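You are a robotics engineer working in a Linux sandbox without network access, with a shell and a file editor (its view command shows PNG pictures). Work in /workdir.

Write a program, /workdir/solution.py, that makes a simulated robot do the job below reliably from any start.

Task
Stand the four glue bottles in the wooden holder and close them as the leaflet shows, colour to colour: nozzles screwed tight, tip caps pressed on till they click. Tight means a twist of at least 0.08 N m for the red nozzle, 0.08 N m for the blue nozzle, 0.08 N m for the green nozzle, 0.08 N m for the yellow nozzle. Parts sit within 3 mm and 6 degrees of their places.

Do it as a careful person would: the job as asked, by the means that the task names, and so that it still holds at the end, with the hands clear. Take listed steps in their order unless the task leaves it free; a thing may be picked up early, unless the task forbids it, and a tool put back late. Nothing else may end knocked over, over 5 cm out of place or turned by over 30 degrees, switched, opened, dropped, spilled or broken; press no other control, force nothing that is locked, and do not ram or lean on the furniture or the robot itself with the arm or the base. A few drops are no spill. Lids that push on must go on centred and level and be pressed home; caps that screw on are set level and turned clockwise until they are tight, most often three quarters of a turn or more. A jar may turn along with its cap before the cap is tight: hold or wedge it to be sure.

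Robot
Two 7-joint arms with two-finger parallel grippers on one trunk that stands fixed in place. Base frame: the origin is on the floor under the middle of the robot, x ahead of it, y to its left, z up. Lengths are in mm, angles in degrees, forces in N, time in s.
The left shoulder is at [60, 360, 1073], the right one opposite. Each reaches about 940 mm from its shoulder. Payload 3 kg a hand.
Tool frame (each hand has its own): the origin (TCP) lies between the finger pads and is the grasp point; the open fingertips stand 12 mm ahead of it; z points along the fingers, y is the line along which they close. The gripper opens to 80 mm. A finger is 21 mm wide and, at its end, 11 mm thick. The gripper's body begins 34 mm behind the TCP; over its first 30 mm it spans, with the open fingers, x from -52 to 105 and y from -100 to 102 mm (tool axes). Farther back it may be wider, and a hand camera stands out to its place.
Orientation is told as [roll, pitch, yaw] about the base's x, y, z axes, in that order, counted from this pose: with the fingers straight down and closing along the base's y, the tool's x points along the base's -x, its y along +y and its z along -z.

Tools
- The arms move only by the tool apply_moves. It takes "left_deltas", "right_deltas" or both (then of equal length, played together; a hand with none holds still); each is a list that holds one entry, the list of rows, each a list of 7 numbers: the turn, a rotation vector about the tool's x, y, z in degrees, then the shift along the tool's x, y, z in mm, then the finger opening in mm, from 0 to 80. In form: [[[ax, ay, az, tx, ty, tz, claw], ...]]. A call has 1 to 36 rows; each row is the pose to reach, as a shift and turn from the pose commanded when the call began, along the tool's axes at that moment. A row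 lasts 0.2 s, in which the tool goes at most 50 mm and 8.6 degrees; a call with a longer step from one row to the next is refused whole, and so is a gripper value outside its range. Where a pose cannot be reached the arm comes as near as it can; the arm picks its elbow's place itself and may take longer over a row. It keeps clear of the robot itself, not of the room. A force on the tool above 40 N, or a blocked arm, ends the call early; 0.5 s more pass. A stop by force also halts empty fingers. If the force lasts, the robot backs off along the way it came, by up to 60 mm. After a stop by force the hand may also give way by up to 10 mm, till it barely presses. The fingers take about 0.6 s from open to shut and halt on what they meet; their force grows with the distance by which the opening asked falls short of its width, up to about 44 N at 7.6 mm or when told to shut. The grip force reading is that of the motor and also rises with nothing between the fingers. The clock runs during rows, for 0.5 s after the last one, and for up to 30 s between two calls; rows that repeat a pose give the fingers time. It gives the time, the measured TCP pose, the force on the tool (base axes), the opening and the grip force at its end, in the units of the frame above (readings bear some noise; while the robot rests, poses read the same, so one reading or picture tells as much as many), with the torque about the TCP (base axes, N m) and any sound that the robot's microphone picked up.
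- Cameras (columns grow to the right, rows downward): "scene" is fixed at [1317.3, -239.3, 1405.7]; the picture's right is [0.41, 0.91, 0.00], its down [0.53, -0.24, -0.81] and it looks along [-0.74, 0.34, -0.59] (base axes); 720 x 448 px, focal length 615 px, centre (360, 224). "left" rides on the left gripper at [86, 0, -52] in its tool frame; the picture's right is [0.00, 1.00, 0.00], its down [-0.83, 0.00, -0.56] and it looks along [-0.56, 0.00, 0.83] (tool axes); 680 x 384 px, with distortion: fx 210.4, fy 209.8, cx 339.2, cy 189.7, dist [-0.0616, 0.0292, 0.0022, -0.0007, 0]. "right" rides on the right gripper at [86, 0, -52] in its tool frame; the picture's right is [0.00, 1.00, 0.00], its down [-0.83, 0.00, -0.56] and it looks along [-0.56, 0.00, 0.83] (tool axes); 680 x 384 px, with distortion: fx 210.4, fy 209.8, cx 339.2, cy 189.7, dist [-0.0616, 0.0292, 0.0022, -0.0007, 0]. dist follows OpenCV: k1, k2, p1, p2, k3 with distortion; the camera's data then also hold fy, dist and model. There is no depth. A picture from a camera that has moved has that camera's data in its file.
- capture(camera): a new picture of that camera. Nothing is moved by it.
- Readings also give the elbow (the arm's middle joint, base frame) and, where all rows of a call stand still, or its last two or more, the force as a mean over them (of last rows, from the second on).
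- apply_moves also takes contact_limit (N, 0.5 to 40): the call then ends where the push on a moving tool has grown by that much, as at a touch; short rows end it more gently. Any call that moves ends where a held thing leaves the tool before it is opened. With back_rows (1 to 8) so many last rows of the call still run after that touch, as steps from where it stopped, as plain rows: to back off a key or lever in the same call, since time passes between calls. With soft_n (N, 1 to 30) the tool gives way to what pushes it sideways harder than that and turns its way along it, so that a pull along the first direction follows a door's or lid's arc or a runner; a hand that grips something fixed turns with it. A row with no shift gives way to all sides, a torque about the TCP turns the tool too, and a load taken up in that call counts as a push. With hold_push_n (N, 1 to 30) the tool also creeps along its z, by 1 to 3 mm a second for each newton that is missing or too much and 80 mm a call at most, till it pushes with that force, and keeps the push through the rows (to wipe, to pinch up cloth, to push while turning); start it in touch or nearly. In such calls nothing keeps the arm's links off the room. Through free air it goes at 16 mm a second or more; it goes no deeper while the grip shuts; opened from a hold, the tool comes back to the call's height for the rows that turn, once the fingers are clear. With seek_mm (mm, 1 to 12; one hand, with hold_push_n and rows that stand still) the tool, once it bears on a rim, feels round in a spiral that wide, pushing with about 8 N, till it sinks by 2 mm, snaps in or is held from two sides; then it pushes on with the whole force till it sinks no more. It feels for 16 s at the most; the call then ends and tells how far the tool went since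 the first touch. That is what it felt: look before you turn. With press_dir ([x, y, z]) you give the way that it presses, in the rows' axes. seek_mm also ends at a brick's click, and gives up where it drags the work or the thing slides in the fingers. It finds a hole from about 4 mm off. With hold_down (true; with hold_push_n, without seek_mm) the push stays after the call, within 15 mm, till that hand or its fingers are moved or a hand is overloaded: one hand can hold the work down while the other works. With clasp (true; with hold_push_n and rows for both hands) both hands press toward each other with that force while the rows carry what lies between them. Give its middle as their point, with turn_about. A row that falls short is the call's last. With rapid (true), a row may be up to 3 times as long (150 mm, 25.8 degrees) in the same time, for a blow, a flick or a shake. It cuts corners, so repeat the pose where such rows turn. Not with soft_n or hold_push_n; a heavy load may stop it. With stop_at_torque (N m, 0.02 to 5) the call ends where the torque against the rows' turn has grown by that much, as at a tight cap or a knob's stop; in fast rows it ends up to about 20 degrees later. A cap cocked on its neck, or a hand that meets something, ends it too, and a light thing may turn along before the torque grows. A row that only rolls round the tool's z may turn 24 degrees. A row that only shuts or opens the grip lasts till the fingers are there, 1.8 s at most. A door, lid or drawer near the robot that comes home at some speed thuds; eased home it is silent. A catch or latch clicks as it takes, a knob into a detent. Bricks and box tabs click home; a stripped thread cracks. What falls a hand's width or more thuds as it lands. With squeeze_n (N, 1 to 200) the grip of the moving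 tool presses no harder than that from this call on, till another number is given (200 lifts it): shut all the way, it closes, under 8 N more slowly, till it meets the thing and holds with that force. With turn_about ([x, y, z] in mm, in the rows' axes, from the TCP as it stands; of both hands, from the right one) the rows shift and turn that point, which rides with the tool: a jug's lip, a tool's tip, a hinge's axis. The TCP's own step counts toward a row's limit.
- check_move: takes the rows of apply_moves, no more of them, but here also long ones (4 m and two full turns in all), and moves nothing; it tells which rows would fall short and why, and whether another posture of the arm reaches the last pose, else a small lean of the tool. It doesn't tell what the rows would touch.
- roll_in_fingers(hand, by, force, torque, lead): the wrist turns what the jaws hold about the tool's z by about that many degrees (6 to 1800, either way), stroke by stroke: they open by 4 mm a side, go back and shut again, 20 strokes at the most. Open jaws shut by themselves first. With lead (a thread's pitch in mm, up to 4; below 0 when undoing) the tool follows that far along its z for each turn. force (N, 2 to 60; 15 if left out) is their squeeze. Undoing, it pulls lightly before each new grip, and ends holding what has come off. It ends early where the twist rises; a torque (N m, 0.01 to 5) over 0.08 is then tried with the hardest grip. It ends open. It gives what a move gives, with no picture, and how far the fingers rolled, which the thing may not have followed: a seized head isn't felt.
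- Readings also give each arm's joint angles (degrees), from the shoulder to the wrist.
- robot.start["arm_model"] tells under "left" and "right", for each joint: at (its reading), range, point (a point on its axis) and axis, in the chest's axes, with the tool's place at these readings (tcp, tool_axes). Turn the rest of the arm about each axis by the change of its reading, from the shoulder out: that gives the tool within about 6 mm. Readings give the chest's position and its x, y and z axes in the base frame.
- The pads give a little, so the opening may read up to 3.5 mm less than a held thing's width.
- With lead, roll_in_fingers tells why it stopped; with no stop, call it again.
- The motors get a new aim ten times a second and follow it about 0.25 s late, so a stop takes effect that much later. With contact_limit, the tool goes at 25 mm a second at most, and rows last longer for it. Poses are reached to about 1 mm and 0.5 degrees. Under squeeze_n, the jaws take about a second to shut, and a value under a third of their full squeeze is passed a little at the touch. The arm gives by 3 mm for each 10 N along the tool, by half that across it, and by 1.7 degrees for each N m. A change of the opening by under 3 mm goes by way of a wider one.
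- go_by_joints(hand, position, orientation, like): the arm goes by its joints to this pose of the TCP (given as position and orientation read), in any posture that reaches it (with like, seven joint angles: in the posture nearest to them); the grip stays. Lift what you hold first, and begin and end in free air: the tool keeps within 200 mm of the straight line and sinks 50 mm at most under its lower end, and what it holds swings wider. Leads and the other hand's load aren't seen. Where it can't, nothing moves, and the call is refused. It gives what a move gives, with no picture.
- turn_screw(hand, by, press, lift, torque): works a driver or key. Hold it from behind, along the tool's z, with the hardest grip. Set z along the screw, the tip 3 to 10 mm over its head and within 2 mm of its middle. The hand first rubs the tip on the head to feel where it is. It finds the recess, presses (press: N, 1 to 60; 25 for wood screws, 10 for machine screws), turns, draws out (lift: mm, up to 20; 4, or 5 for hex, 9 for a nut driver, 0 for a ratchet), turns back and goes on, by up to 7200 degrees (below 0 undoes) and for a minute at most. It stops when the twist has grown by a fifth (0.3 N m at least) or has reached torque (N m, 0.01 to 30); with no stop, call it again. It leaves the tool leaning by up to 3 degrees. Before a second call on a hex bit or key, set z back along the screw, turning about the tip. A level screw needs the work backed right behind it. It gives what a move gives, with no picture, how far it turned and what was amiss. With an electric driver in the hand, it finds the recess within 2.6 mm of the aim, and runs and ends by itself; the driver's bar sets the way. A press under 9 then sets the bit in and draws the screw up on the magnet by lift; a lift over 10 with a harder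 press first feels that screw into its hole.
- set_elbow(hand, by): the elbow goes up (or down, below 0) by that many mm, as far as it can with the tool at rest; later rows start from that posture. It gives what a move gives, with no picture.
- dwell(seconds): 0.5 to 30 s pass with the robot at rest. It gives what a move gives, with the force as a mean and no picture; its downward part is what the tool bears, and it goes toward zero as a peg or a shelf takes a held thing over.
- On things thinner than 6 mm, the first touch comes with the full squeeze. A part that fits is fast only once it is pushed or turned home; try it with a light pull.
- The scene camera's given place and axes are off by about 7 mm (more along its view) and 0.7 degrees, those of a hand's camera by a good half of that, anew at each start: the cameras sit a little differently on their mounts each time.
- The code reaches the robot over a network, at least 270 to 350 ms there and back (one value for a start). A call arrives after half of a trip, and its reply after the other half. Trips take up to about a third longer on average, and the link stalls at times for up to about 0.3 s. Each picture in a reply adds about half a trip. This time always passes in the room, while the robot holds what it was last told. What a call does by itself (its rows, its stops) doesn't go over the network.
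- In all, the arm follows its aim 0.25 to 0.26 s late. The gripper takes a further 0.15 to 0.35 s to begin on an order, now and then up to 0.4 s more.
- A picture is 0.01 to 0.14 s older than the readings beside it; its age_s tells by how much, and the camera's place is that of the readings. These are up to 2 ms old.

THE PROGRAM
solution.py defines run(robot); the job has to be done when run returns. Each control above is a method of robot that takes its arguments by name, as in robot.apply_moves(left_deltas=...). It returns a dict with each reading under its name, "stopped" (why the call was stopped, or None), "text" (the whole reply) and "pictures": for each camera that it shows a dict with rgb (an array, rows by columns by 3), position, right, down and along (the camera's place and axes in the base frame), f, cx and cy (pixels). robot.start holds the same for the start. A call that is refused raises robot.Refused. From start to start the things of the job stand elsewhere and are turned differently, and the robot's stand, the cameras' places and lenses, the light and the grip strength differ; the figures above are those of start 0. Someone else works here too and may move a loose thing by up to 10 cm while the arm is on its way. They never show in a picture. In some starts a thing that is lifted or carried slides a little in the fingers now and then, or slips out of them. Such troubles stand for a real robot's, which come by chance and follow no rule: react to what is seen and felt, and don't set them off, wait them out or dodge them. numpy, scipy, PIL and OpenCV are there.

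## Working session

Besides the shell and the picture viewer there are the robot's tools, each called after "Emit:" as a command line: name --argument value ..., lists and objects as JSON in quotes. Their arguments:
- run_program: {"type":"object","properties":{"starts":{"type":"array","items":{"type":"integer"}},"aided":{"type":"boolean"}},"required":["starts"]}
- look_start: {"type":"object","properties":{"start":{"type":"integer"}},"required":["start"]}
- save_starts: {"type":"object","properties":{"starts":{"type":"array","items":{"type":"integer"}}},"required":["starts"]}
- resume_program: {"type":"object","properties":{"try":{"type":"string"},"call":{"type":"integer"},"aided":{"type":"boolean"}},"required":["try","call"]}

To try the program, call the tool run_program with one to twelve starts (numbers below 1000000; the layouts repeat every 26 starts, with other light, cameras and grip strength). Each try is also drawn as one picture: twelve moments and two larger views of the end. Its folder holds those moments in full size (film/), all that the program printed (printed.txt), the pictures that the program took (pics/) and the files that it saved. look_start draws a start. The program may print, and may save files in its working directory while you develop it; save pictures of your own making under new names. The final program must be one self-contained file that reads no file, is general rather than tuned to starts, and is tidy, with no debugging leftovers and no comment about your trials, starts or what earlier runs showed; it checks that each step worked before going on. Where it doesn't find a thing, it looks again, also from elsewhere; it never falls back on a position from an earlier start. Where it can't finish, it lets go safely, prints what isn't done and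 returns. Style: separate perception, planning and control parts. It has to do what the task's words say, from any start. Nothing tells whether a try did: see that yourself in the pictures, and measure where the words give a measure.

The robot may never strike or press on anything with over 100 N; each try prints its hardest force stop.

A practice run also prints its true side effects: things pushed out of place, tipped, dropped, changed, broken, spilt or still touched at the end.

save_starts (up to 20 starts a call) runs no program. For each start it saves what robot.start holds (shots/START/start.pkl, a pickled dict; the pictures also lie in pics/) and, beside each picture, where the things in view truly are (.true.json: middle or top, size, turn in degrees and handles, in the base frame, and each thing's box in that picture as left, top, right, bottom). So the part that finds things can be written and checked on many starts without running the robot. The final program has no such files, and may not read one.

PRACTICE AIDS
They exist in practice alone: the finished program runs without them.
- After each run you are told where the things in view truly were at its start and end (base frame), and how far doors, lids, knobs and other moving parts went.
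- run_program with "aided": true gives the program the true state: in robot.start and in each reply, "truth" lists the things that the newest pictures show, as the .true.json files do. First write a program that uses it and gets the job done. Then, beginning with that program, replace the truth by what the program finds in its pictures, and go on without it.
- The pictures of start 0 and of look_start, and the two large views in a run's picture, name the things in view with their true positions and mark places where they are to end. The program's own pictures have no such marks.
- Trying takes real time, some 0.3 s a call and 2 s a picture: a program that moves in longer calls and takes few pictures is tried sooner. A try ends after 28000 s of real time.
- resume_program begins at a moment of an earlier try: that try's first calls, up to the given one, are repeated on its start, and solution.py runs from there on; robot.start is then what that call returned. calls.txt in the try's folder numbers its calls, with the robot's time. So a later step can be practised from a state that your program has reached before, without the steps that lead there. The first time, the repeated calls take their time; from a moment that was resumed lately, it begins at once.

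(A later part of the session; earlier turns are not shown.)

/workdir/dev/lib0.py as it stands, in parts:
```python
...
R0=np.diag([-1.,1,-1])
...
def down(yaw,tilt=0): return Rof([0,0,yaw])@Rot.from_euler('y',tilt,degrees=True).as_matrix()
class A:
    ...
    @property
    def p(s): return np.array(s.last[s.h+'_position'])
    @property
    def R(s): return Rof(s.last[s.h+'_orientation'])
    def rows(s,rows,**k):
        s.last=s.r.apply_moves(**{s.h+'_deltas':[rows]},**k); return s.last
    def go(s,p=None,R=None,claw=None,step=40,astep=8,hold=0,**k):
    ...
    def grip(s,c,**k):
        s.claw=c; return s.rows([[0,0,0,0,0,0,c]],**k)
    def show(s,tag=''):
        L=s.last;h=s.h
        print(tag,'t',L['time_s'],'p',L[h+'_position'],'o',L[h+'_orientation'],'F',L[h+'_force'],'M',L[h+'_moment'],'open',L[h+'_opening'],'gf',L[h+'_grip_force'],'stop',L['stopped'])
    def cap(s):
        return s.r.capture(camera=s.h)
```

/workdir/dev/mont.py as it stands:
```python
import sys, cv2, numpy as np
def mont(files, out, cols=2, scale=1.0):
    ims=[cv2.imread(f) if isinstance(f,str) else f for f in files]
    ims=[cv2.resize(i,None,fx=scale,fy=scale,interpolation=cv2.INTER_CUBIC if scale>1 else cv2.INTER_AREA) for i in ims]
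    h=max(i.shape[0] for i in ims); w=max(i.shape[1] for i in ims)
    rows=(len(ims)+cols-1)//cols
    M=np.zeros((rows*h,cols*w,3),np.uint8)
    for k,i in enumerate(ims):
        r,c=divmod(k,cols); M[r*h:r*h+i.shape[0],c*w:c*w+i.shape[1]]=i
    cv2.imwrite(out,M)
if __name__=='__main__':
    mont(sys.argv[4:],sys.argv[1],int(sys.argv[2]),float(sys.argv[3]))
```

View /tmp/a.png

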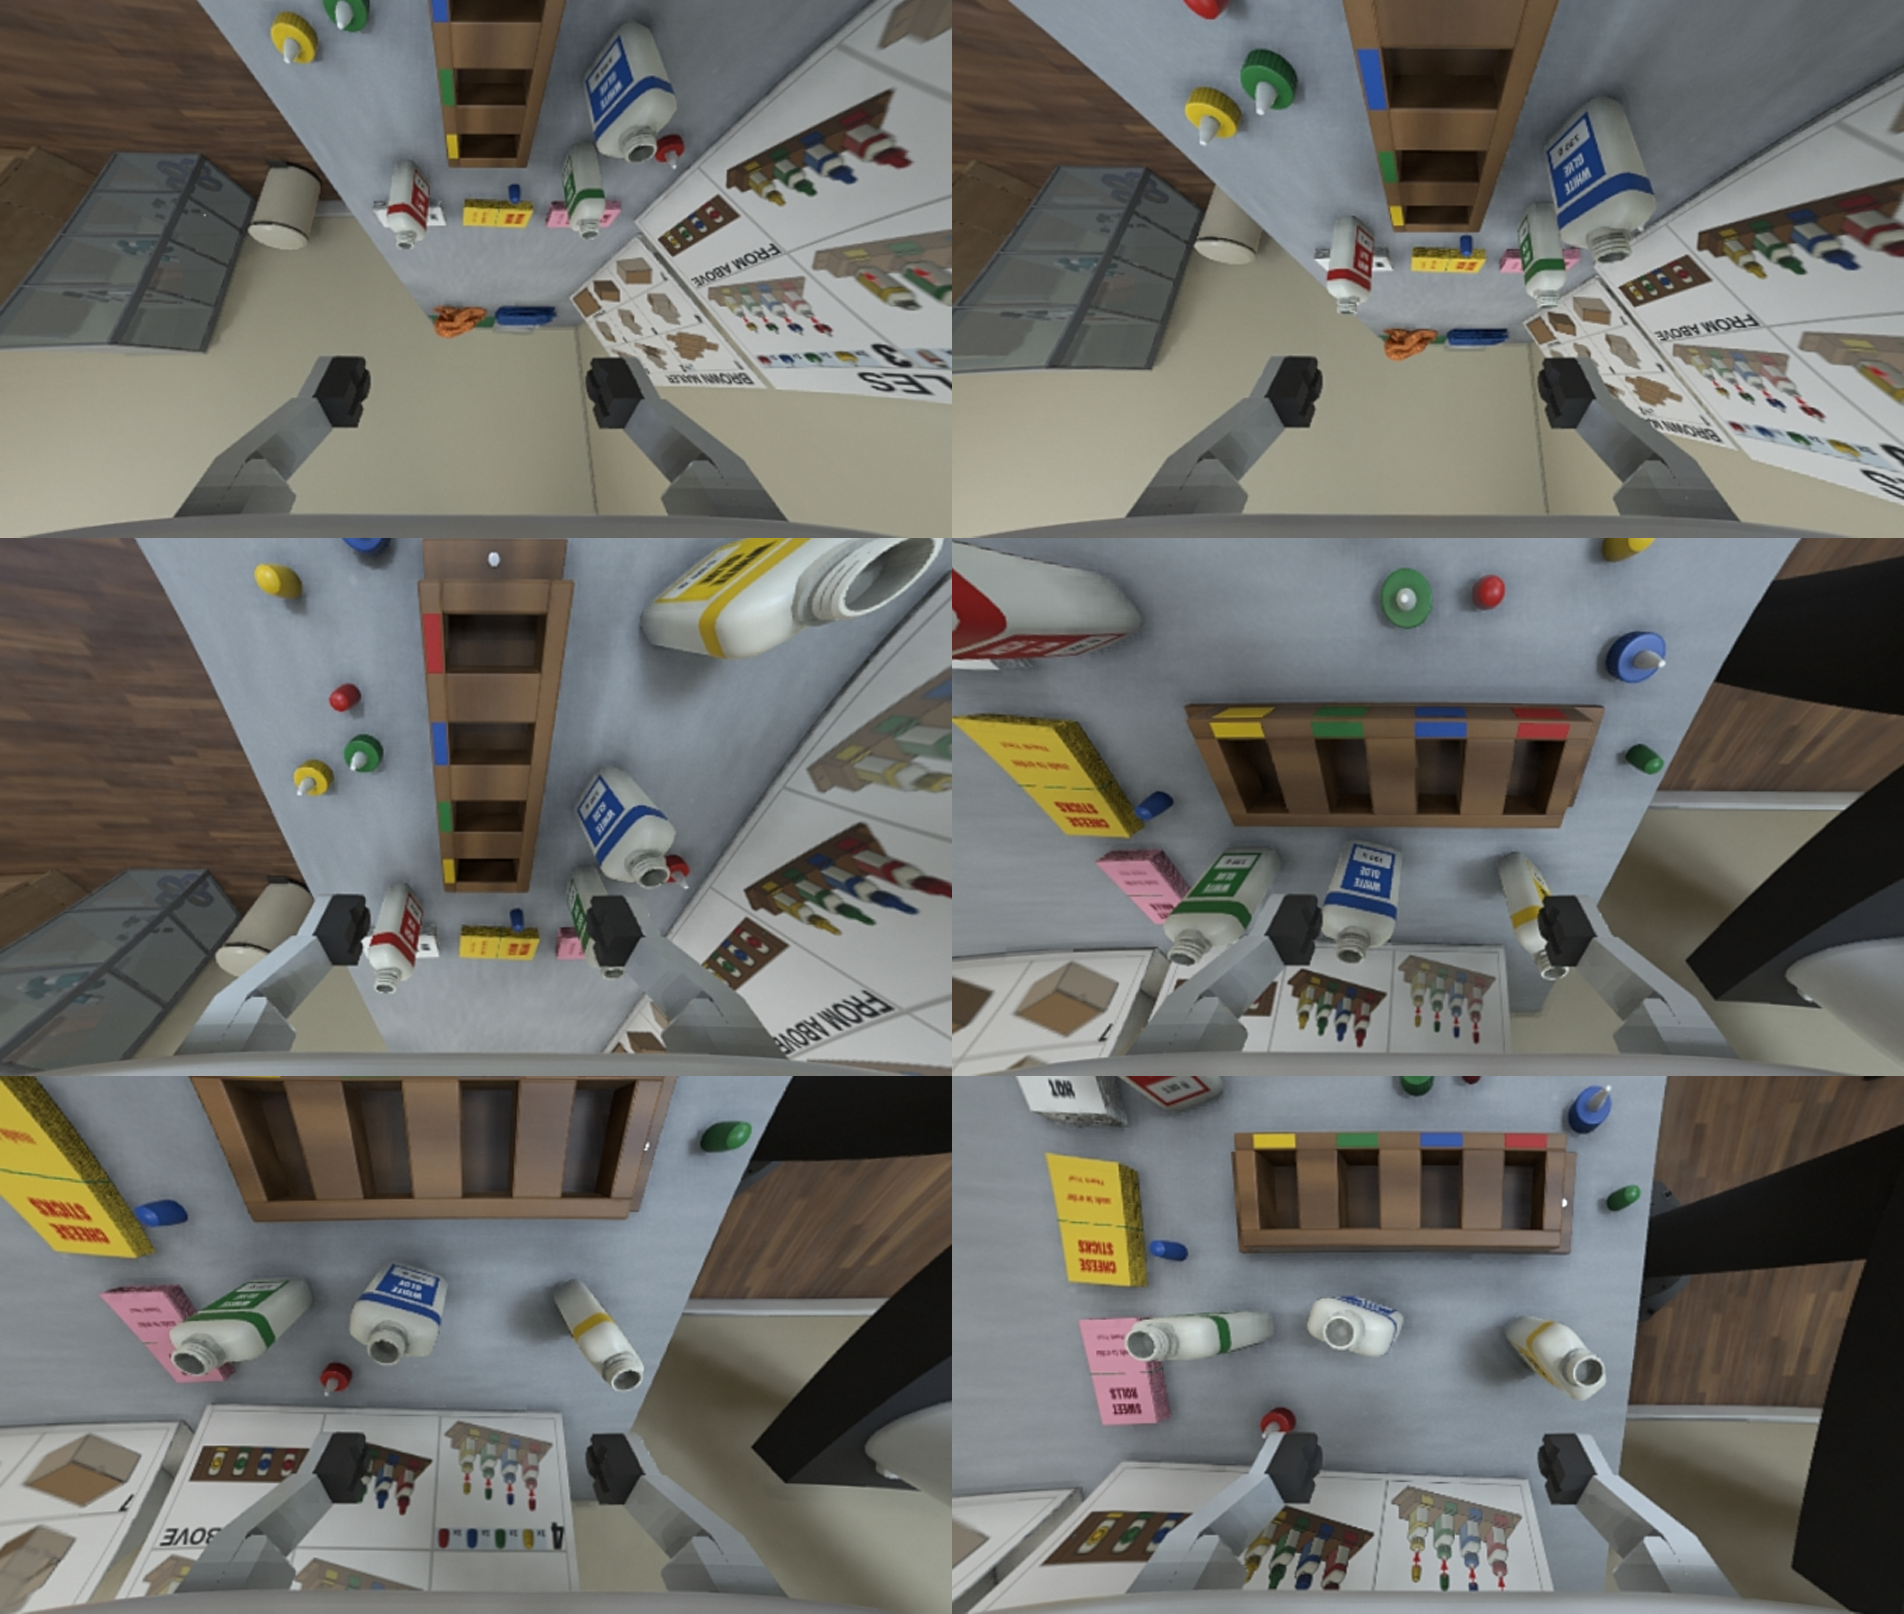

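View /tmp/b.png

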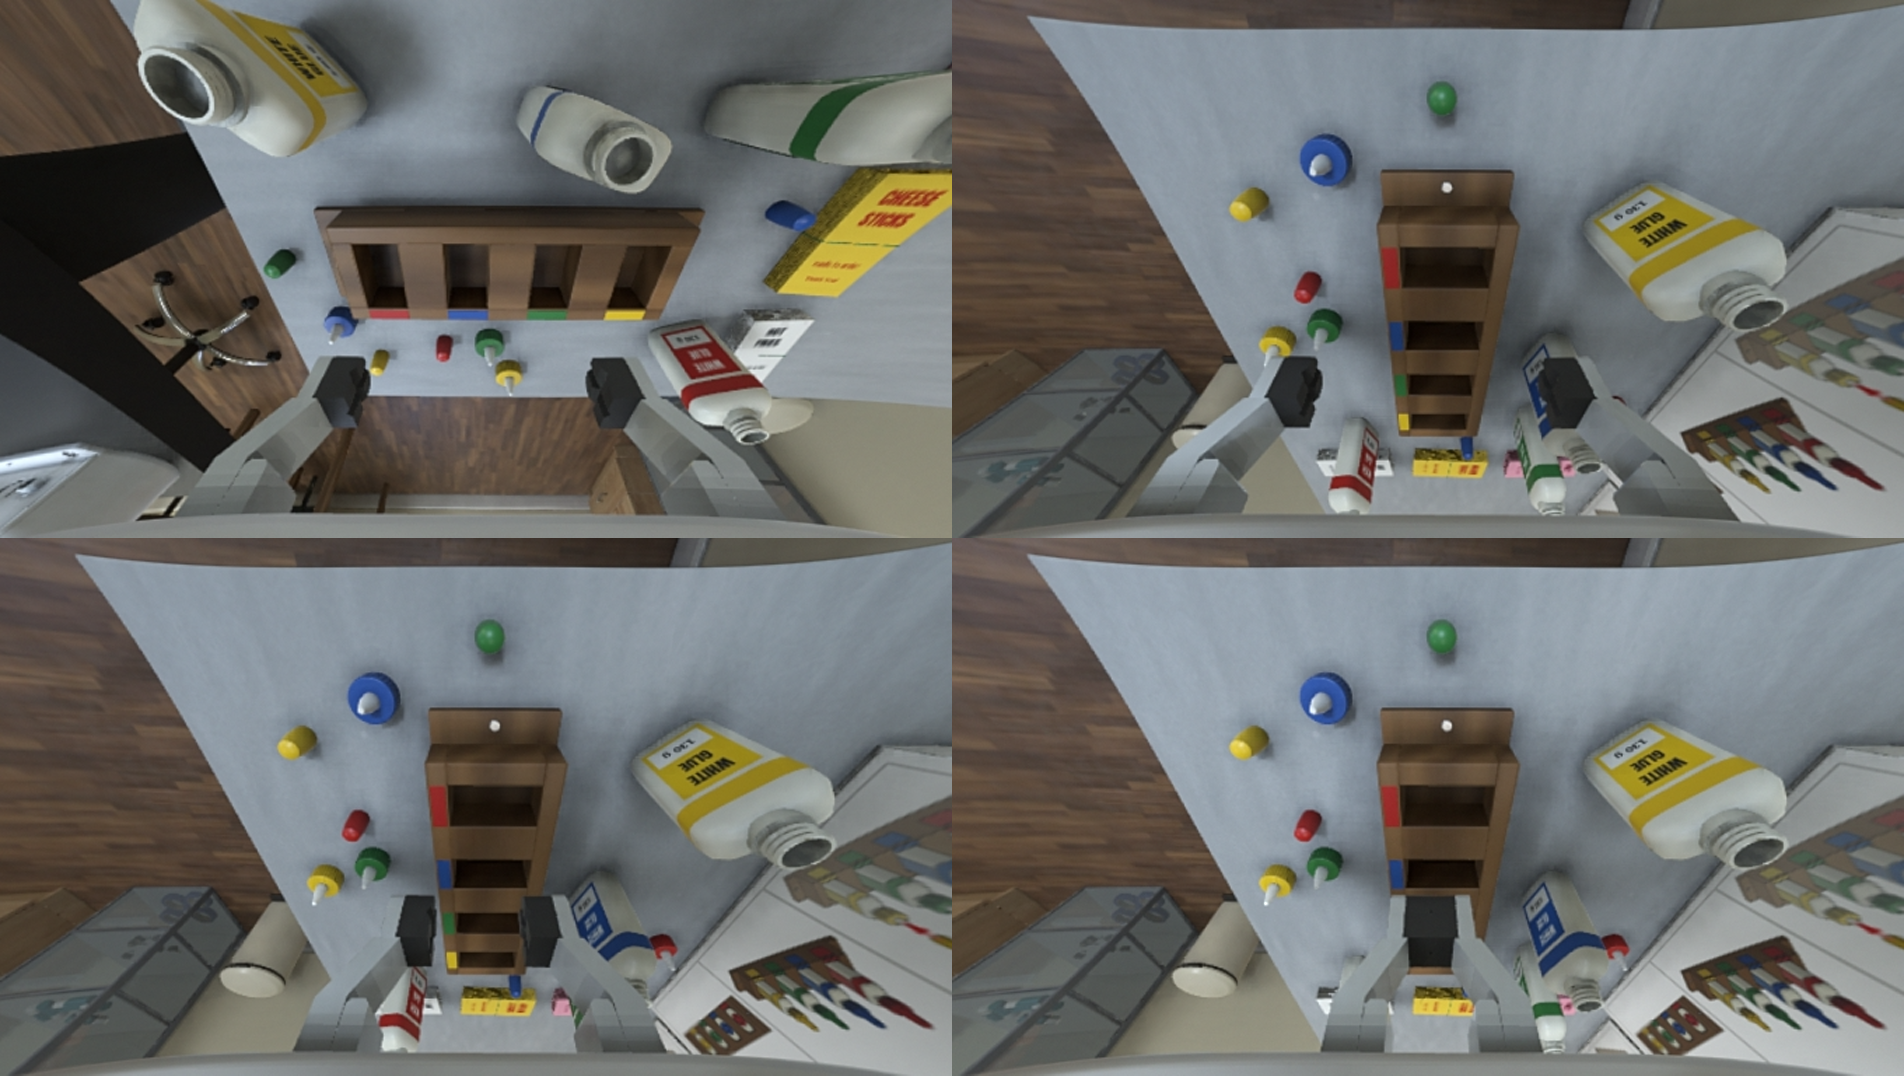

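```bash
cd /workdir; cat > dev/cam.py <<'E'
import json, numpy as np, cv2
from scipy.spatial.transform import Rotation as Rot
class Cam:
    def __init__(s,path,corr=None):
        j=json.load(open(path+'.json')); s.j=j
        s.img=cv2.imread(path+'.png'); s.p0=np.array(j['position']); s.R0=Rot.from_matrix(np.array([j['right'],j['down'],j['along']]).T).as_matrix()
        s.f=np.array([j['f'],j.get('fy',j['f'])]); s.c=np.array([j['cx'],j['cy']]); s.d=np.array(j.get('dist',[0]*5),float)
        s.set(np.zeros(6) if corr is None else corr)
    def set(s,c):
        s.p=s.p0+s.R0@c[:3]; s.R=s.R0@Rot.from_rotvec(c[3:6],degrees=True).as_matrix()
    def proj(s,P):
        Q=(np.asarray(P,float)-s.p)@s.R; x=Q[...,0]/Q[...,2]; y=Q[...,1]/Q[...,2]
        k1,k2,p1,p2,k3=s.d; r2=x*x+y*y; g=1+r2*(k1+r2*(k2+r2*k3))
        return np.stack([x*g+2*p1*x*y+p2*(r2+2*x*x), y*g+p1*(r2+2*y*y)+2*p2*x*y],-1)*s.f+s.c
    def ray(s,uv):
        uv=np.asarray(uv,float); K=np.array([[s.f[0],0,s.c[0]],[0,s.f[1],s.c[1]],[0,0,1]])
        n=cv2.undistortPointsIter(uv.reshape(-1,1,2),K,s.d,None,None,(3,50,1e-9)).reshape(-1,2)
        return (np.c_[n,np.ones(len(n))]@s.R.T).reshape(uv.shape[:-1]+(3,))
    def plane(s,o,a,b,ra,rb,res):
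        A,B=np.meshgrid(np.arange(*ra,res),np.arange(*rb,res)); P=np.array(o)+A[...,None]*np.array(a)+B[...,None]*np.array(b)
        uv=s.proj(P).astype(np.float32); return cv2.remap(s.img,uv[...,0],uv[...,1],cv2.INTER_CUBIC)
def grid(im,ra,rb,res,step=10):
    im=im.copy()
    for v in np.arange(np.ceil(ra[0]/step)*step,ra[1],step):
        x=int(round((v-ra[0])/res)); im[::4,min(x,im.shape[1]-1)]=(255,255,0); cv2.putText(im,'%g'%v,(x+1,10),0,0.35,(0,255,255),1)
    for v in np.arange(np.ceil(rb[0]/step)*step,rb[1],step):
        y=int(round((v-rb[0])/res)); im[min(y,im.shape[0]-1),::4]=(255,255,0); cv2.putText(im,'%g'%v,(1,y-1),0,0.35,(0,255,255),1)
    return im
E
cat > dev/ba.py <<'E'
import sys; sys.path.insert(0,'/workdir/dev')
from cam import *
import glob
from scipy.optimize import least_squares
from scipy.sparse import lil_matrix
def calib(files,verbose=True,free=6):
    C=[Cam(f) for f in files]
    sift=cv2.SIFT_create(3000,contrastThreshold=0.02)
    K=[]
    for c in C:
        g=cv2.resize(cv2.cvtColor(c.img,cv2.COLOR_BGR2GRAY),None,fx=2,fy=2,interpolation=cv2.INTER_CUBIC)
        k,d=sift.detectAndCompute(g,None); uv=(np.array([q.pt for q in k])-0.25+0.5)/2-0.5
        K.append((uv,d))
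    bf=cv2.BFMatcher(); M=[]
    for i in range(len(C)):
        for j in range(i):
            if np.linalg.norm(C[i].p-C[j].p)<20: continue
            m=[a for a,b in bf.knnMatch(K[i][1],K[j][1],k=2) if a.distance<0.75*b.distance]
            if m: M.append((i,j,K[i][0][[a.queryIdx for a in m]],K[j][0][[a.trainIdx for a in m]]))
    def res(x,M):
        for c in C:
            c.set(x[:6])
            if len(x)>6: c.c=np.array([c.j['cx'],c.j['cy']])+x[6:8]; c.f=np.array([c.j['f'],c.j['fy']])*(1+x[8]/100)
        o=[]
        for i,j,a,b in M:
            ra=C[i].ray(a); rb=C[j].ray(b); t=C[j].p-C[i].p
            na=np.cross(t,rb); nb=np.cross(t,ra); e=(na*ra).sum(1)
            la=np.linalg.norm((na@C[i].R)[:,:2],axis=1); lb=np.linalg.norm((nb@C[j].R)[:,:2],axis=1)
            o.append(e/np.hypot(la,lb)*210)
        return o
    x=np.zeros(free)
    for th in [8,3,1.2,0.8]:
        r=res(x,M); M2=[(i,j,a[abs(e)<th],b[abs(e)<th]) for (i,j,a,b),e in zip(M,r) if (abs(e)<th).any()]
        s=least_squares(lambda x:np.concatenate(res(x,M2)),x,loss='cauchy',f_scale=th/3); x=s.x
        if verbose: print(th,len(s.fun),np.round(x,3),'rms %.3f'%np.sqrt(np.mean(s.fun**2)),np.round(np.sqrt(np.diag(np.linalg.inv(s.jac.T@s.jac)))*0.25,3))
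    return x
if __name__=='__main__':
    fs=[f[:-4] for f in sorted(glob.glob(sys.argv[1]))]
    calib(fs); calib(fs,free=9)
E
python3 dev/ba.py 'runs/004_start0/pics/*left.png'
```

```text
8 3154 [-0.848 -0.436 -3.018  0.11  -0.004 -0.176] rms 1.810 [0.04  0.05  0.052 0.008 0.007 0.005]
3 2883 [-0.742 -0.487 -3.61   0.124 -0.062 -0.173] rms 0.715 [0.05  0.064 0.065 0.01  0.009 0.006]
1.2 2636 [-0.739 -0.573 -3.636  0.13  -0.067 -0.17 ] rms 0.418 [0.07  0.089 0.093 0.013 0.012 0.008]
0.8 2416 [-0.743 -0.585 -3.661  0.129 -0.062 -0.168] rms 0.325 [0.082 0.104 0.109 0.015 0.013 0.009]
8 3154 [-1.029 -1.013 -1.475  0.198  0.099 -0.16   0.338 -0.674 -0.574] rms 1.783 [0.052 0.066 0.072 0.009 0.01  0.005 0.063 0.049 0.022]
3 2884 [-1.131 -0.736 -2.459  0.2    0.02  -0.17   0.081 -0.445 -0.424] rms 0.713 [0.073 0.087 0.104 0.011 0.013 0.006 0.078 0.061 0.031]
1.2 2635 [-1.034 -0.932 -2.926  0.197 -0.039 -0.163 -0.074 -0.541 -0.297] rms 0.414 [0.104 0.134 0.132 0.014 0.018 0.009 0.107 0.087 0.04 ]
0.8 2429 [-1.128 -1.203 -2.947  0.193 -0.046 -0.159 -0.16  -0.658 -0.278] rms 0.325 [0.125 0.118 0.147 0.017 0.021 0.01  0.125 0.092 0.044]
```

```bash
cd /workdir; cat > dev/m1.py <<'E'
import sys; sys.path.insert(0,'/workdir/dev')
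from cam import *
from mont import mont
x=np.array([-0.743,-0.585,-3.661,0.129,-0.062,-0.168])
C={n:Cam(f'runs/004_start0/pics/{n:03d}_left',x) for n in [10,13,15,17,20,22]}
# height of the top by photo-consistency
for z in np.arange(764,780,1.):
    I=[cv2.GaussianBlur(C[n].plane([0,0,z],[1,0,0],[0,1,0],(540,790),(10,30),0.5),(0,0),1.5).astype(float) for n in [10,13,17,20]]
    I=[(i[...,2]-i[...,0]) for i in I]; I=[(i-i.mean())/i.std() for i in I]
    print(z,round(np.var(I,axis=0).mean(),4),end='; ')
ra,rb=(490,840),(0,115)
mont([grid(C[n].plane([0,0,772],[1,0,0],[0,1,0],ra,rb,0.2),ra,rb,0.2) for n in [13,17,20]],'/tmp/a.png',1)
E
python3 dev/m1.py
```

```text
764.0 0.4559; 765.0 0.4342; 766.0 0.4109; 767.0 0.3856; 768.0 0.3576; 769.0 0.3266; 770.0 0.2924; 771.0 0.2565; 772.0 0.2203; 773.0 0.1852; 774.0 0.1518; 775.0 0.1212; 776.0 0.095; 777.0 0.0762; 778.0 0.0683; 779.0 0.0741; 
```

View /tmp/a.png

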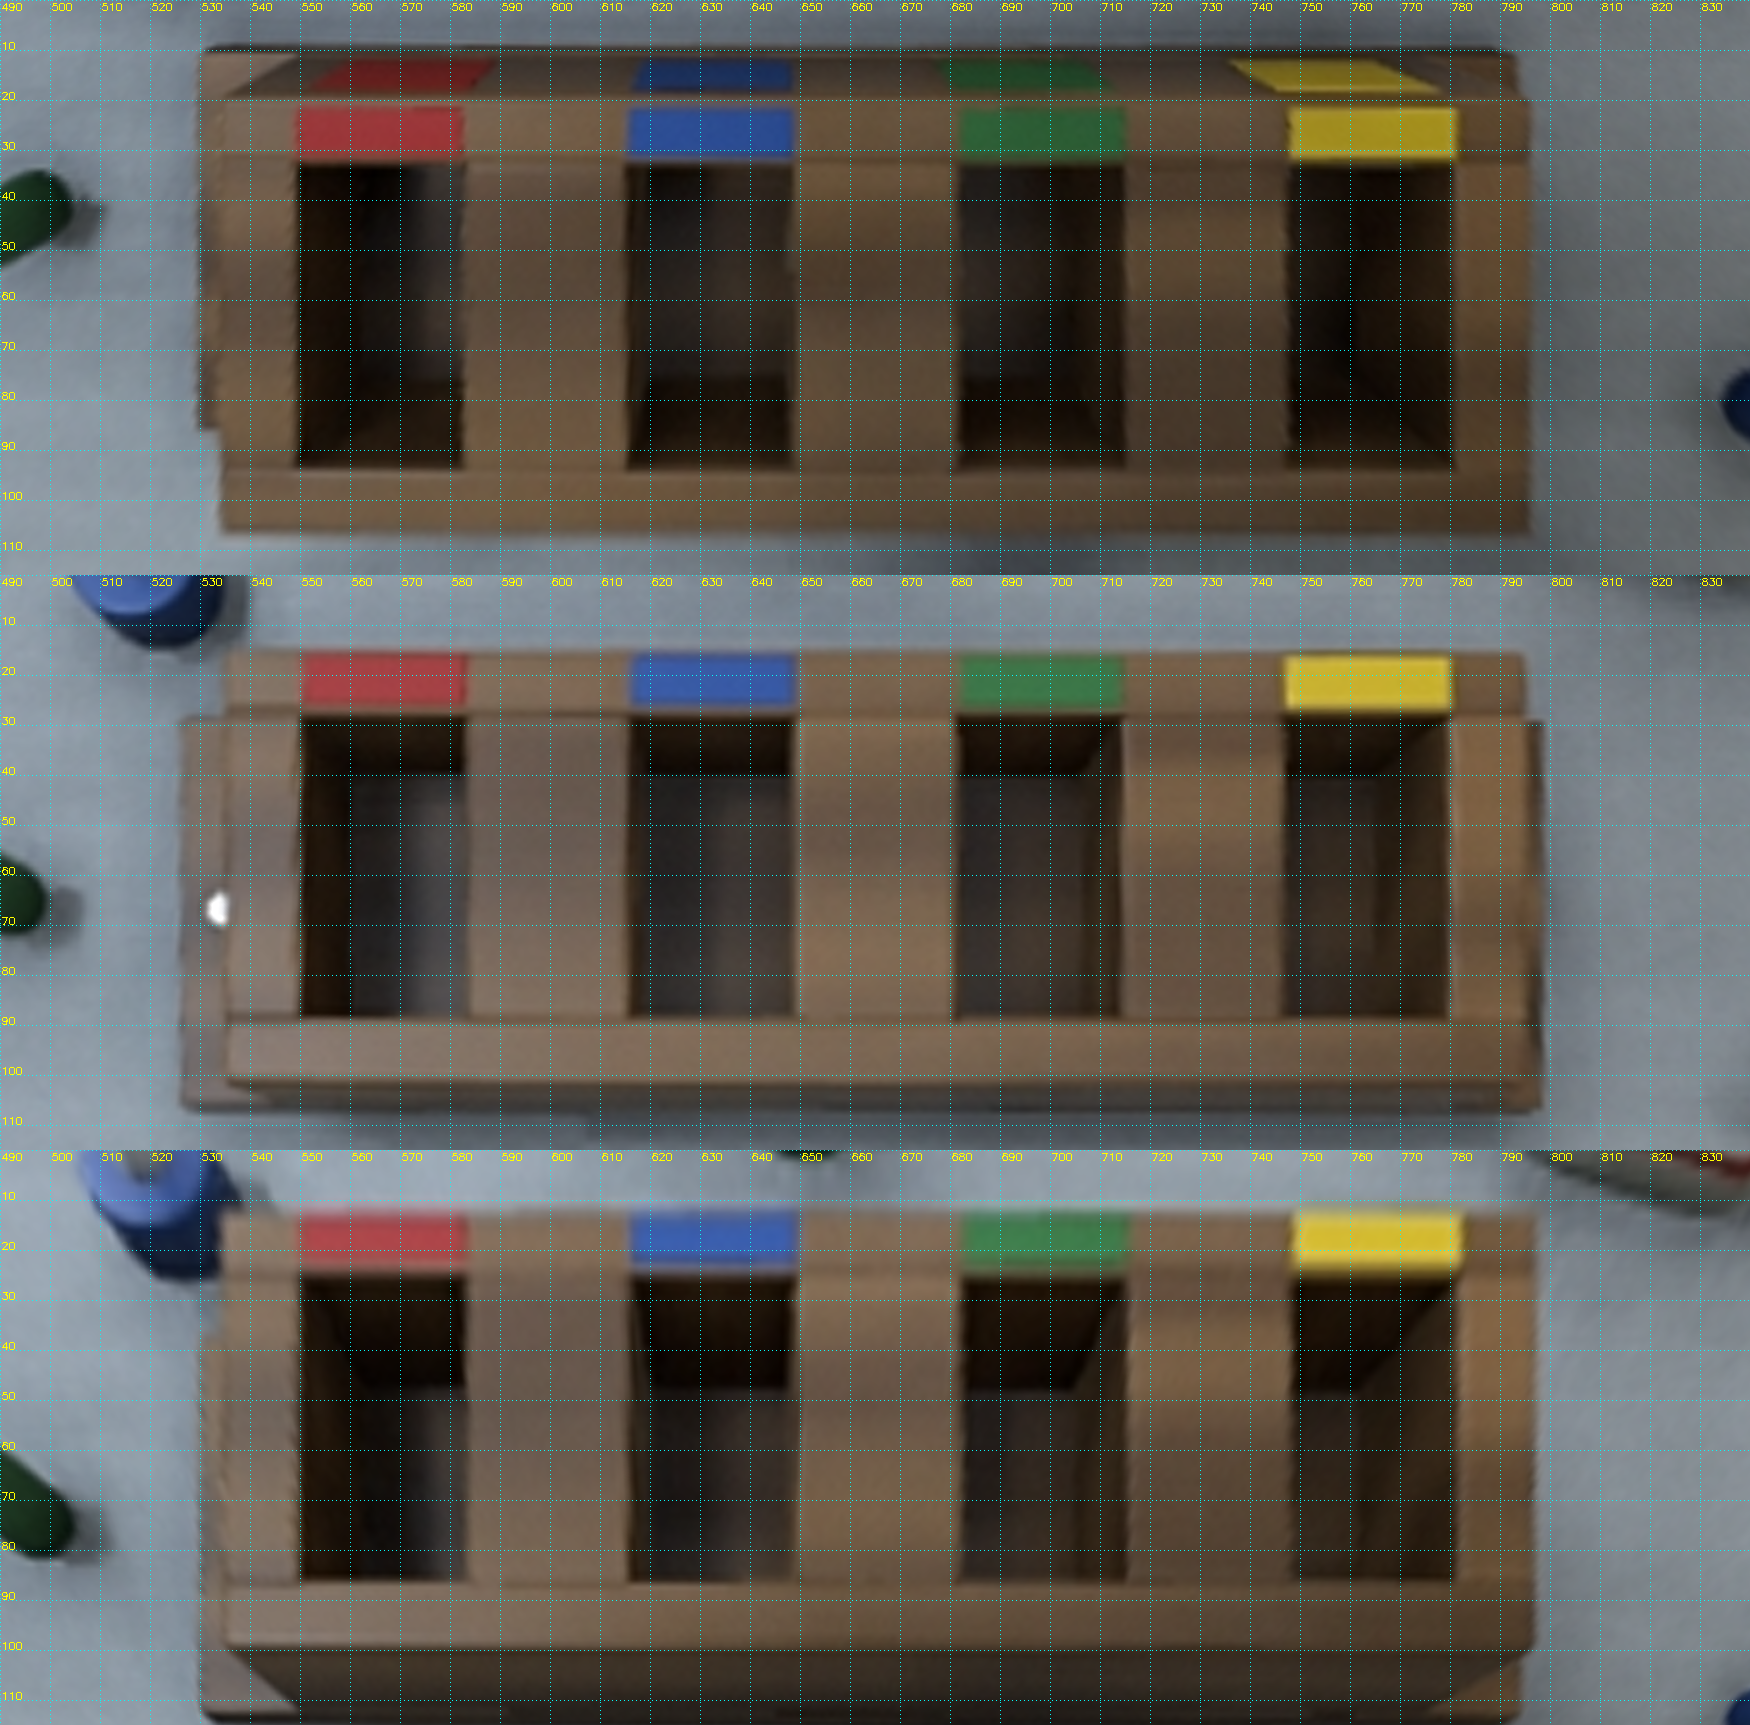

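```bash
cd /workdir; cat > dev/hfit.py <<'E'
import sys; sys.path.insert(0,'/workdir/dev')
from cam import *
from scipy.optimize import least_squares
from scipy.ndimage import map_coordinates, gaussian_filter1d
def model(g):
    pitch,pw,pl,ow,ol,m0,m1,mw=g
    P=[];N=[];K=[]
    def seg(a,b,n,k,m=5):
        for t in np.linspace(0.15,0.85,m): P.append(np.array(a)*(1-t)+np.array(b)*t); N.append(n); K.append(k)
    for i in range(4):
        c=(i-1.5)*pitch
        for s in (-1,1):
            seg([c+s*pw/2,-pl/2,0],[c+s*pw/2,pl/2,0],[s,0,0],0,8)
            seg([c+s*mw/2,-m0,0],[c+s*mw/2,-m1,0],[s,0,0],2,2)
        seg([c-pw/2,pl/2,0],[c+pw/2,pl/2,0],[0,1,0],1)
        seg([c-mw/2,-m1,0],[c+mw/2,-m1,0],[0,-1,0],3)
        seg([c-mw/2,-m0,0],[c+mw/2,-m0,0],[0,1,0],4)
    seg([-ol/2,ow/2,0],[ol/2,ow/2,0],[0,1,0],5,16)
    for s in (-1,1): seg([s*ol/2,-ow/2,0],[s*ol/2,ow/2,0],[s,0,0],6,6)
    return np.array(P),np.array(N,float),np.array(K)
def world(h,P):
    R=Rot.from_euler('z',h[3],degrees=True).as_matrix(); return P@R.T+h[:3]
def fit(C,x,h,g,intr=False):
    v=np.r_[x,h,g,0,0,0]
    def setc(v):
        for c in C:
            c.set(v[:6]); c.c=np.array([c.j['cx'],c.j['cy']])+v[18:20]; c.f=np.array([c.j['f'],c.j['fy']])*(1+v[20]/100)
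    for rng in [4,2.5,1.5,1.5]:
        setc(v); P,N,K=model(v[10:18]); obs=[]
        for c in C:
            uv=c.proj(world(v[6:10],P)); T=np.cross(N,[0,0,1]); t=c.proj(world(v[6:10],P+0.1*T))-uv; n=np.c_[t[:,1],-t[:,0]]; n/=np.linalg.norm(n,axis=1)[:,None]
            s=np.arange(-rng-1,rng+1.01,0.1); Q=uv[:,None]+s[None,:,None]*n[:,None]
            im=c.img.astype(float)
            pr=np.stack([map_coordinates(im[...,k],[Q[...,1],Q[...,0]],order=3) for k in range(3)],-1)
            G=np.linalg.norm(gaussian_filter1d(pr,5,axis=1,order=1),axis=2)[:,10:-10]*10; k=G.argmax(1); d=s[10:-10][k]
            ok=(k>0)&(k<G.shape[1]-1)&(G.max(1)>8)&(uv>5).all(1)&(uv<[675,250]).all(1)
            obs.append((ok,uv+d[:,None]*n,n))
        def res(v):
            setc(v); W=world(v[6:10],model(v[10:18])[0])
            return np.concatenate([((c.proj(W)-o)*n).sum(1)[ok] for c,(ok,o,n) in zip(C,obs)]+[v[18:]*(0.001 if intr else 100)])
        s=least_squares(res,v,loss='cauchy',f_scale=0.3); v=s.x
    sd=np.sqrt(np.diag(np.linalg.inv(s.jac.T@s.jac)))*0.25
    print('n',len(s.fun),'mad',np.median(abs(s.fun))); 
    for a,b in [(0,6),(6,10),(10,18),(18,21)]: print(np.round(v[a:b],2),np.round(sd[a:b],2))
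    return v
if __name__=='__main__':
    np.set_printoptions(suppress=True)
    C=[Cam(f'runs/004_start0/pics/{n:03d}_left') for n in [0,3,6,8,10,13,15,17,20,22]]
    for intr in (False,True): fit(C,np.array([-0.743,-0.585,-3.661,0.129,-0.062,-0.168]),np.array([664,59.5,778,0.]),np.array([64,32,59,84,253,30.5,40.5,32]),intr)
E
python3 dev/hfit.py
```

```text
n 1402 mad 0.2180758841783868
[-0.97 -1.32 -3.8   0.02 -0.07 -0.15] [0.08 0.1  0.09 0.02 0.02 0.02]
[664.61  61.85 777.23   0.  ] [  0.03 118.53   0.09   0.02]
[ 63.98  32.38  55.68  81.13 254.71  31.83  44.26  32.21] [  0.03   0.05 237.06 237.06   0.14 118.52 118.52   0.13]
[-0. -0.  0.] [0. 0. 0.]
n 1406 mad 0.20654944399386468
[-1.12 -1.64 -3.86  0.35 -0.24 -0.1 ] [0.11 0.1  0.22 0.04 0.03 0.02]
[664.59  72.51 777.34  -0.01] [  0.05 114.78   0.08   0.02]
[ 63.96  32.37  34.39  59.94 254.49  42.46  54.96  32.29] [  0.03   0.04 229.57 229.57   0.13 114.79 114.79   0.12]
[-0.8  -1.6   0.13] [0.17 0.19 0.09]
```

```bash
cd /workdir; cat dev/lib0.py > solution.py; cat >> solution.py <<'E'
def run(robot):
    L=A(robot,'left'); Rr=A(robot,'right')
    Rr.go([450,-400,1100])
    L.go([694,163,930],down(-19+0)); L.show('a')
    for i in range(3): L.go([694,163,930],down(-19)); L.show('fix')
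    robot.dwell(seconds=1.0)
    for i in range(4): L.rows([[0,0,0,0.3,0,0,80]]); L.show('step.3')
    for i in range(3): L.rows([[0,0,0,0,0,0,80]]); L.show('still')
    L.cap()
    L.go([694,163,870],down(-19),claw=50); L.cap()
    L.go([694,163,818],down(-19),step=15);  L.go([694,163,818],down(-19)); L.show('pre'); L.cap()
    r=L.grip(0,squeeze_n=25); L.show('grip'); L.cap()
    L.go([694,163,940],step=25); L.show('lift'); L.cap()
    L.go([632.6,59.85,940],down(-90)); L.go([632.6,59.85,870],down(-90),step=20);  L.show('over')
    for i in range(2): L.go([632.6,59.85,862],down(-90)); L.show('fix')
    L.cap()
    r=L.go([632.6,59.85,815],down(-90),step=5,contact_limit=6); L.show('in'); print(r['text'][:200]); L.cap()
    L.grip(45); L.show('open')
    L.go(L.p+[0,0,45]); L.cap()
    L.go(L.p+[0,0,50],claw=80); L.cap()
    print([t for t in L.cap()['truth'] if 'blue-' in t['name']])
    # nozzle
    L.go([507,-16,900],down(0)); L.go([507,-16,800],down(0),claw=50); L.cap()
    L.go([507,-16,775],down(0)); L.cap()
    L.go([507,-16,754],down(0),step=5,contact_limit=5); L.go([507,-16,754],down(0)); L.show('pre'); L.cap()
    r=L.grip(0,squeeze_n=25); L.show('grip'); L.cap()
    L.go([507,-16,900],step=25); L.show('lift'); L.cap()
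    L.go([632.6,59.85,900],down(0)); L.go([632.6,59.85,875],down(0));L.go([632.6,59.85,872],down(0)); L.cap()
    r=L.go([632.6,59.85,840],down(0),step=2,contact_limit=4); L.show('on'); L.cap()
    print([t for t in L.cap()['truth'] if 'blue' in t['name']])
E
```

```text
(no output)
```

Emit:
run_program --starts '[0]' --aided true

```text
start 0: the program ran to its end; ended at 69 s after 55 calls; force stops 0; side effects: refill blue nozzle is still touched; picture: runs/005_start0/film.png
truly, at the start (base frame, mm): red-labelled glue bottle middle [848.0, -36.0, 793.0], turned -161.0 degrees; blue-labelled glue bottle middle [694.0, 163.0, 793.0], turned -19.0 degrees; green-labelled glue bottle middle [818.0, 171.0, 793.0], turned -178.0 degrees; yellow-labelled glue bottle middle [544.0, 186.0, 793.0], turned -48.0 degrees; red nozzle middle [790.0, 268.0, 757.0], turned 127.0 degrees; red tip cap middle [607.0, -49.0, 752.0], turned 136.0 degrees; blue nozzle middle [507.0, -16.0, 757.0], turned 128.0 degrees; blue tip cap middle [877.0, 101.0, 752.0], turned 20.0 degrees; green nozzle middle [653.0, -45.0, 757.0], turned 170.0 degrees; green tip cap middle [473.0, 55.0, 752.0], turned -75.0 degrees; yellow nozzle middle [676.0, -94.0, 757.0], turned -76.0 degrees; yellow tip cap middle [535.0, -73.0, 752.0], turned -58.0 degrees; glue bottle leaflet middle [752.0, 416.0, 873.0], turned -2.0 degrees
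truly, at the end (base frame, mm): red-labelled glue bottle middle [848.0, -36.0, 793.0], turned -161.0 degrees; blue-labelled glue bottle middle [634.0, 59.0, 801.0], turned -90.0 degrees; green-labelled glue bottle middle [818.0, 171.0, 793.0], turned -178.0 degrees; yellow-labelled glue bottle middle [544.0, 186.0, 793.0], turned -48.0 degrees; red nozzle middle [790.0, 268.0, 757.0], turned 127.0 degrees; red tip cap middle [607.0, -49.0, 752.0], turned 136.0 degrees; blue nozzle middle [634.0, 60.0, 867.0], turned 129.0 degrees; blue tip cap middle [877.0, 101.0, 752.0], turned 20.0 degrees; green nozzle middle [653.0, -45.0, 757.0], turned 170.0 degrees; green tip cap middle [473.0, 55.0, 752.0], turned -75.0 degrees; yellow nozzle middle [676.0, -94.0, 757.0], turned -76.0 degrees; yellow tip cap middle [535.0, -73.0, 752.0], turned -58.0 degrees; yellow pouch bundle middle [935.0, 80.0, 748.0], turned -4.0 degrees; white pouch bundle middle [935.0, -55.0, 748.0], turned 3.0 degrees; pink pouch bundle middle [935.0, 215.0, 748.0], turned 2.0 degrees; glue bottle leaflet middle [752.0, 416.0, 873.0], turned -2.0 degrees
01] open 49.8 gf 0.1 stop None
grip t 25.4 p [694.3, 163.2, 817.4] o [0.0, 0.0, -19.0] F [-0.2, 0.5, -0.5] M [0.03, -0.02, -0.02] open 29.4 gf 21.9 stop None
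lift t 27.8 p [694.1, 163.2, 941.2] o [-0.1, 0.0, -19.0] F [-0.3, -0.3, -1.4] M [-0.01, 0.0, 0.0] open 29.4 gf 21.5 stop None
over t 32.9 p [632.2, 60.0, 869.4] o [0.0, 0.1, -90.4] F [0.1, -0.8, -2.1] M [0.01, 0.02, -0.02] open 29.4 gf 21.8 stop None
fix t 34.1 p [632.0, 60.0, 862.4] o [0.0, 0.1, -89.9] F [-0.7, 0.3, -1.3] M [-0.04, 0.02, 0.01] open 29.4 gf 21.3 stop None
fix t 35.3 p [633.1, 59.5, 863.3] o [0.0, 0.1, -89.9] F [0.5, -0.3, -1.4] M [-0.01, 0.02, 0.0] open 29.4 gf 22.2 stop None
in t 38.7 p [633.4, 59.5, 825.2] o [0.2, -0.1, -90.4] F [-0.1, 0.2, -0.1] M [0.04, 0.0, -0.03] open 29.4 gf 21.2 stop stopped in row 10 (left hand): the force on the tool changed by as much as was asked; the commanded pose now lies on the row's line, as far along as the tool got
time_s: 38.7
left_position: [633.4, 59.5, 825.2]
left_orientation: [0.2, -0.1, -90.4]
left_force: [-0.1, 0.2, -0.1]
left_moment: [0.04, 0.0, -0.03]
left_opening: 29.4
left_grip_force: 21.2
left_joint 
open t 40.8 p [633.3, 59.5, 825.1] o [0.2, -0.1, -90.3] F [-0.4, -0.6, 0.4] M [0.01, 0.03, 0.0] open 44.6 gf 0.0 stop None
[{'name': 'blue-labelled glue bottle', 'centre': [634.0, 59.0, 801.0], 'size': [57.0, 30.0, 106.0], 'yaw': -90.0, 'tilt': 0, 'foot_top_z': [748.0, 854.0]}]
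pre t 55.0 p [506.6, -17.5, 759.5] o [0.5, -0.4, 0.1] F [-5.4, 0.1, 12.1] M [0.48, -0.05, 0.12] open 49.6 gf 0.5 stop None
grip t 57.9 p [506.4, -15.9, 753.7] o [0.0, 0.2, 0.0] F [-0.2, -0.2, 0.5] M [0.0, 0.01, -0.03] open 27.9 gf 25.3 stop None
lift t 60.5 p [506.3, -15.4, 898.6] o [0.0, 0.2, -0.1] F [0.1, 1.0, -0.2] M [0.01, 0.0, 0.01] open 27.9 gf 25.2 stop None
on t 67.7 p [632.3, 59.2, 862.2] o [0.2, 0.1, -0.1] F [0.6, -0.9, -0.1] M [0.02, -0.02, -0.01] open 27.9 gf 25.3 stop stopped in row 6 (left hand): the force on the tool changed by as much as was asked; the commanded pose now lies on the row's line, as far along as the tool got
[{'name': 'blue-labelled glue bottle', 'centre': [634.0, 59.0, 801.0], 'size': [57.0, 30.0, 106.0], 'yaw': -90.0, 'tilt': 0, 'foot_top_z': [748.0, 854.0]}, {'name': 'blue nozzle', 'centre': [634.0, 60.0, 867.0], 'size': [29.0, 29.0, 34.0], 'yaw': 129.0, 'tilt': 0, 'foot_top_z': [850.0, 884.0]}, {'name': 'blue tip cap', 'centre': [877.0, 101.0, 752.0], 'size': [17.0, 17.0, 25.0], 'yaw': 20.0, 'tilt': 0, 'foot_top_z': [740.0, 765.0]}]
```

```bash
cd /workdir/runs/005_start0; head -14 printed.txt | cut -c1-130; ls pics | grep png | tr '\n' ' '; cd pics; python3 /workdir/dev/mont.py /tmp/a.png 3 0.95 $(ls 0*left.png | tail -n +2)
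```

```text
a t 4.2 p [694.3, 163.9, 930.2] o [0.0, 0.2, -19.1] F [0.2, -1.2, -0.2] M [0.01, -0.03, 0.0] open 80.1 gf 0.1 stop None
fix t 5.3 p [693.4, 163.0, 929.9] o [0.0, 0.0, -19.0] F [0.7, 0.1, -0.6] M [-0.01, 0.02, 0.0] open 80.1 gf 0.1 stop None
fix t 6.4 p [694.2, 162.8, 930.3] o [0.0, 0.0, -19.0] F [0.1, -0.6, 0.3] M [-0.03, -0.02, 0.01] open 80.1 gf 0.0 stop None
fix t 7.5 p [694.2, 162.9, 930.3] o [0.0, 0.0, -19.0] F [0.0, 0.4, 0.7] M [0.0, -0.01, -0.01] open 80.1 gf 0.1 stop None
step.3 t 10.5 p [694.2, 162.9, 930.3] o [0.0, 0.0, -19.0] F [0.4, 1.7, 0.3] M [0.02, 0.02, 0.01] open 80.1 gf 0.0 stop None
step.3 t 11.6 p [693.3, 163.3, 930.5] o [0.0, 0.0, -19.0] F [0.8, 0.2, 0.3] M [-0.01, 0.0, 0.02] open 80.1 gf 0.2 stop None
step.3 t 12.7 p [693.4, 163.2, 930.3] o [0.0, 0.0, -19.0] F [0.2, -0.5, -0.4] M [0.02, 0.01, -0.04] open 80.1 gf 0.0 stop None
step.3 t 13.8 p [693.4, 163.2, 930.4] o [0.0, 0.0, -19.0] F [0.4, 0.0, 0.0] M [0.04, 0.0, 0.04] open 80.1 gf 0.1 stop None
still t 14.9 p [693.4, 163.2, 930.4] o [0.0, 0.0, -19.0] F [-0.6, 0.1, 0.0] M [0.03, -0.01, 0.03] open 80.1 gf 0.1 stop None
still t 15.9 p [693.4, 163.2, 930.4] o [0.0, 0.0, -19.0] F [0.1, -0.6, 0.6] M [-0.02, -0.02, -0.02] open 80.1 gf 0.2 stop None
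still t 17.0 p [693.4, 163.2, 930.4] o [0.0, 0.0, -19.0] F [0.5, 0.2, 0.1] M [0.02, -0.02, -0.01] open 80.1 gf 0.1 stop None
pre t 22.8 p [695.2, 163.1, 817.3] o [0.0, 0.0, -19.0] F [-0.9, 0.0, -0.7] M [0.01, -0.01, -0.01] open 49.8 gf 0.1 stop None
grip t 25.4 p [694.3, 163.2, 817.4] o [0.0, 0.0, -19.0] F [-0.2, 0.5, -0.5] M [0.03, -0.02, -0.02] open 29.4 gf 21.9 stop None
lift t 27.8 p [694.1, 163.2, 941.2] o [-0.1, 0.0, -19.0] F [-0.3, -0.3, -1.4] M [-0.01, 0.0, 0.0] open 29.4 gf 21.5 stop None
000_left.png 000_right.png 000_scene.png 017_left.png 019_left.png 023_left.png 025_left.png 027_left.png 034_left.png 036_left.png 040_left.png 042_left.png 043_left.png 047_left.png 049_left.png 053_left.png 055_left.png 058_left.png 062_left.png 065_left.png 066_left.png 
```

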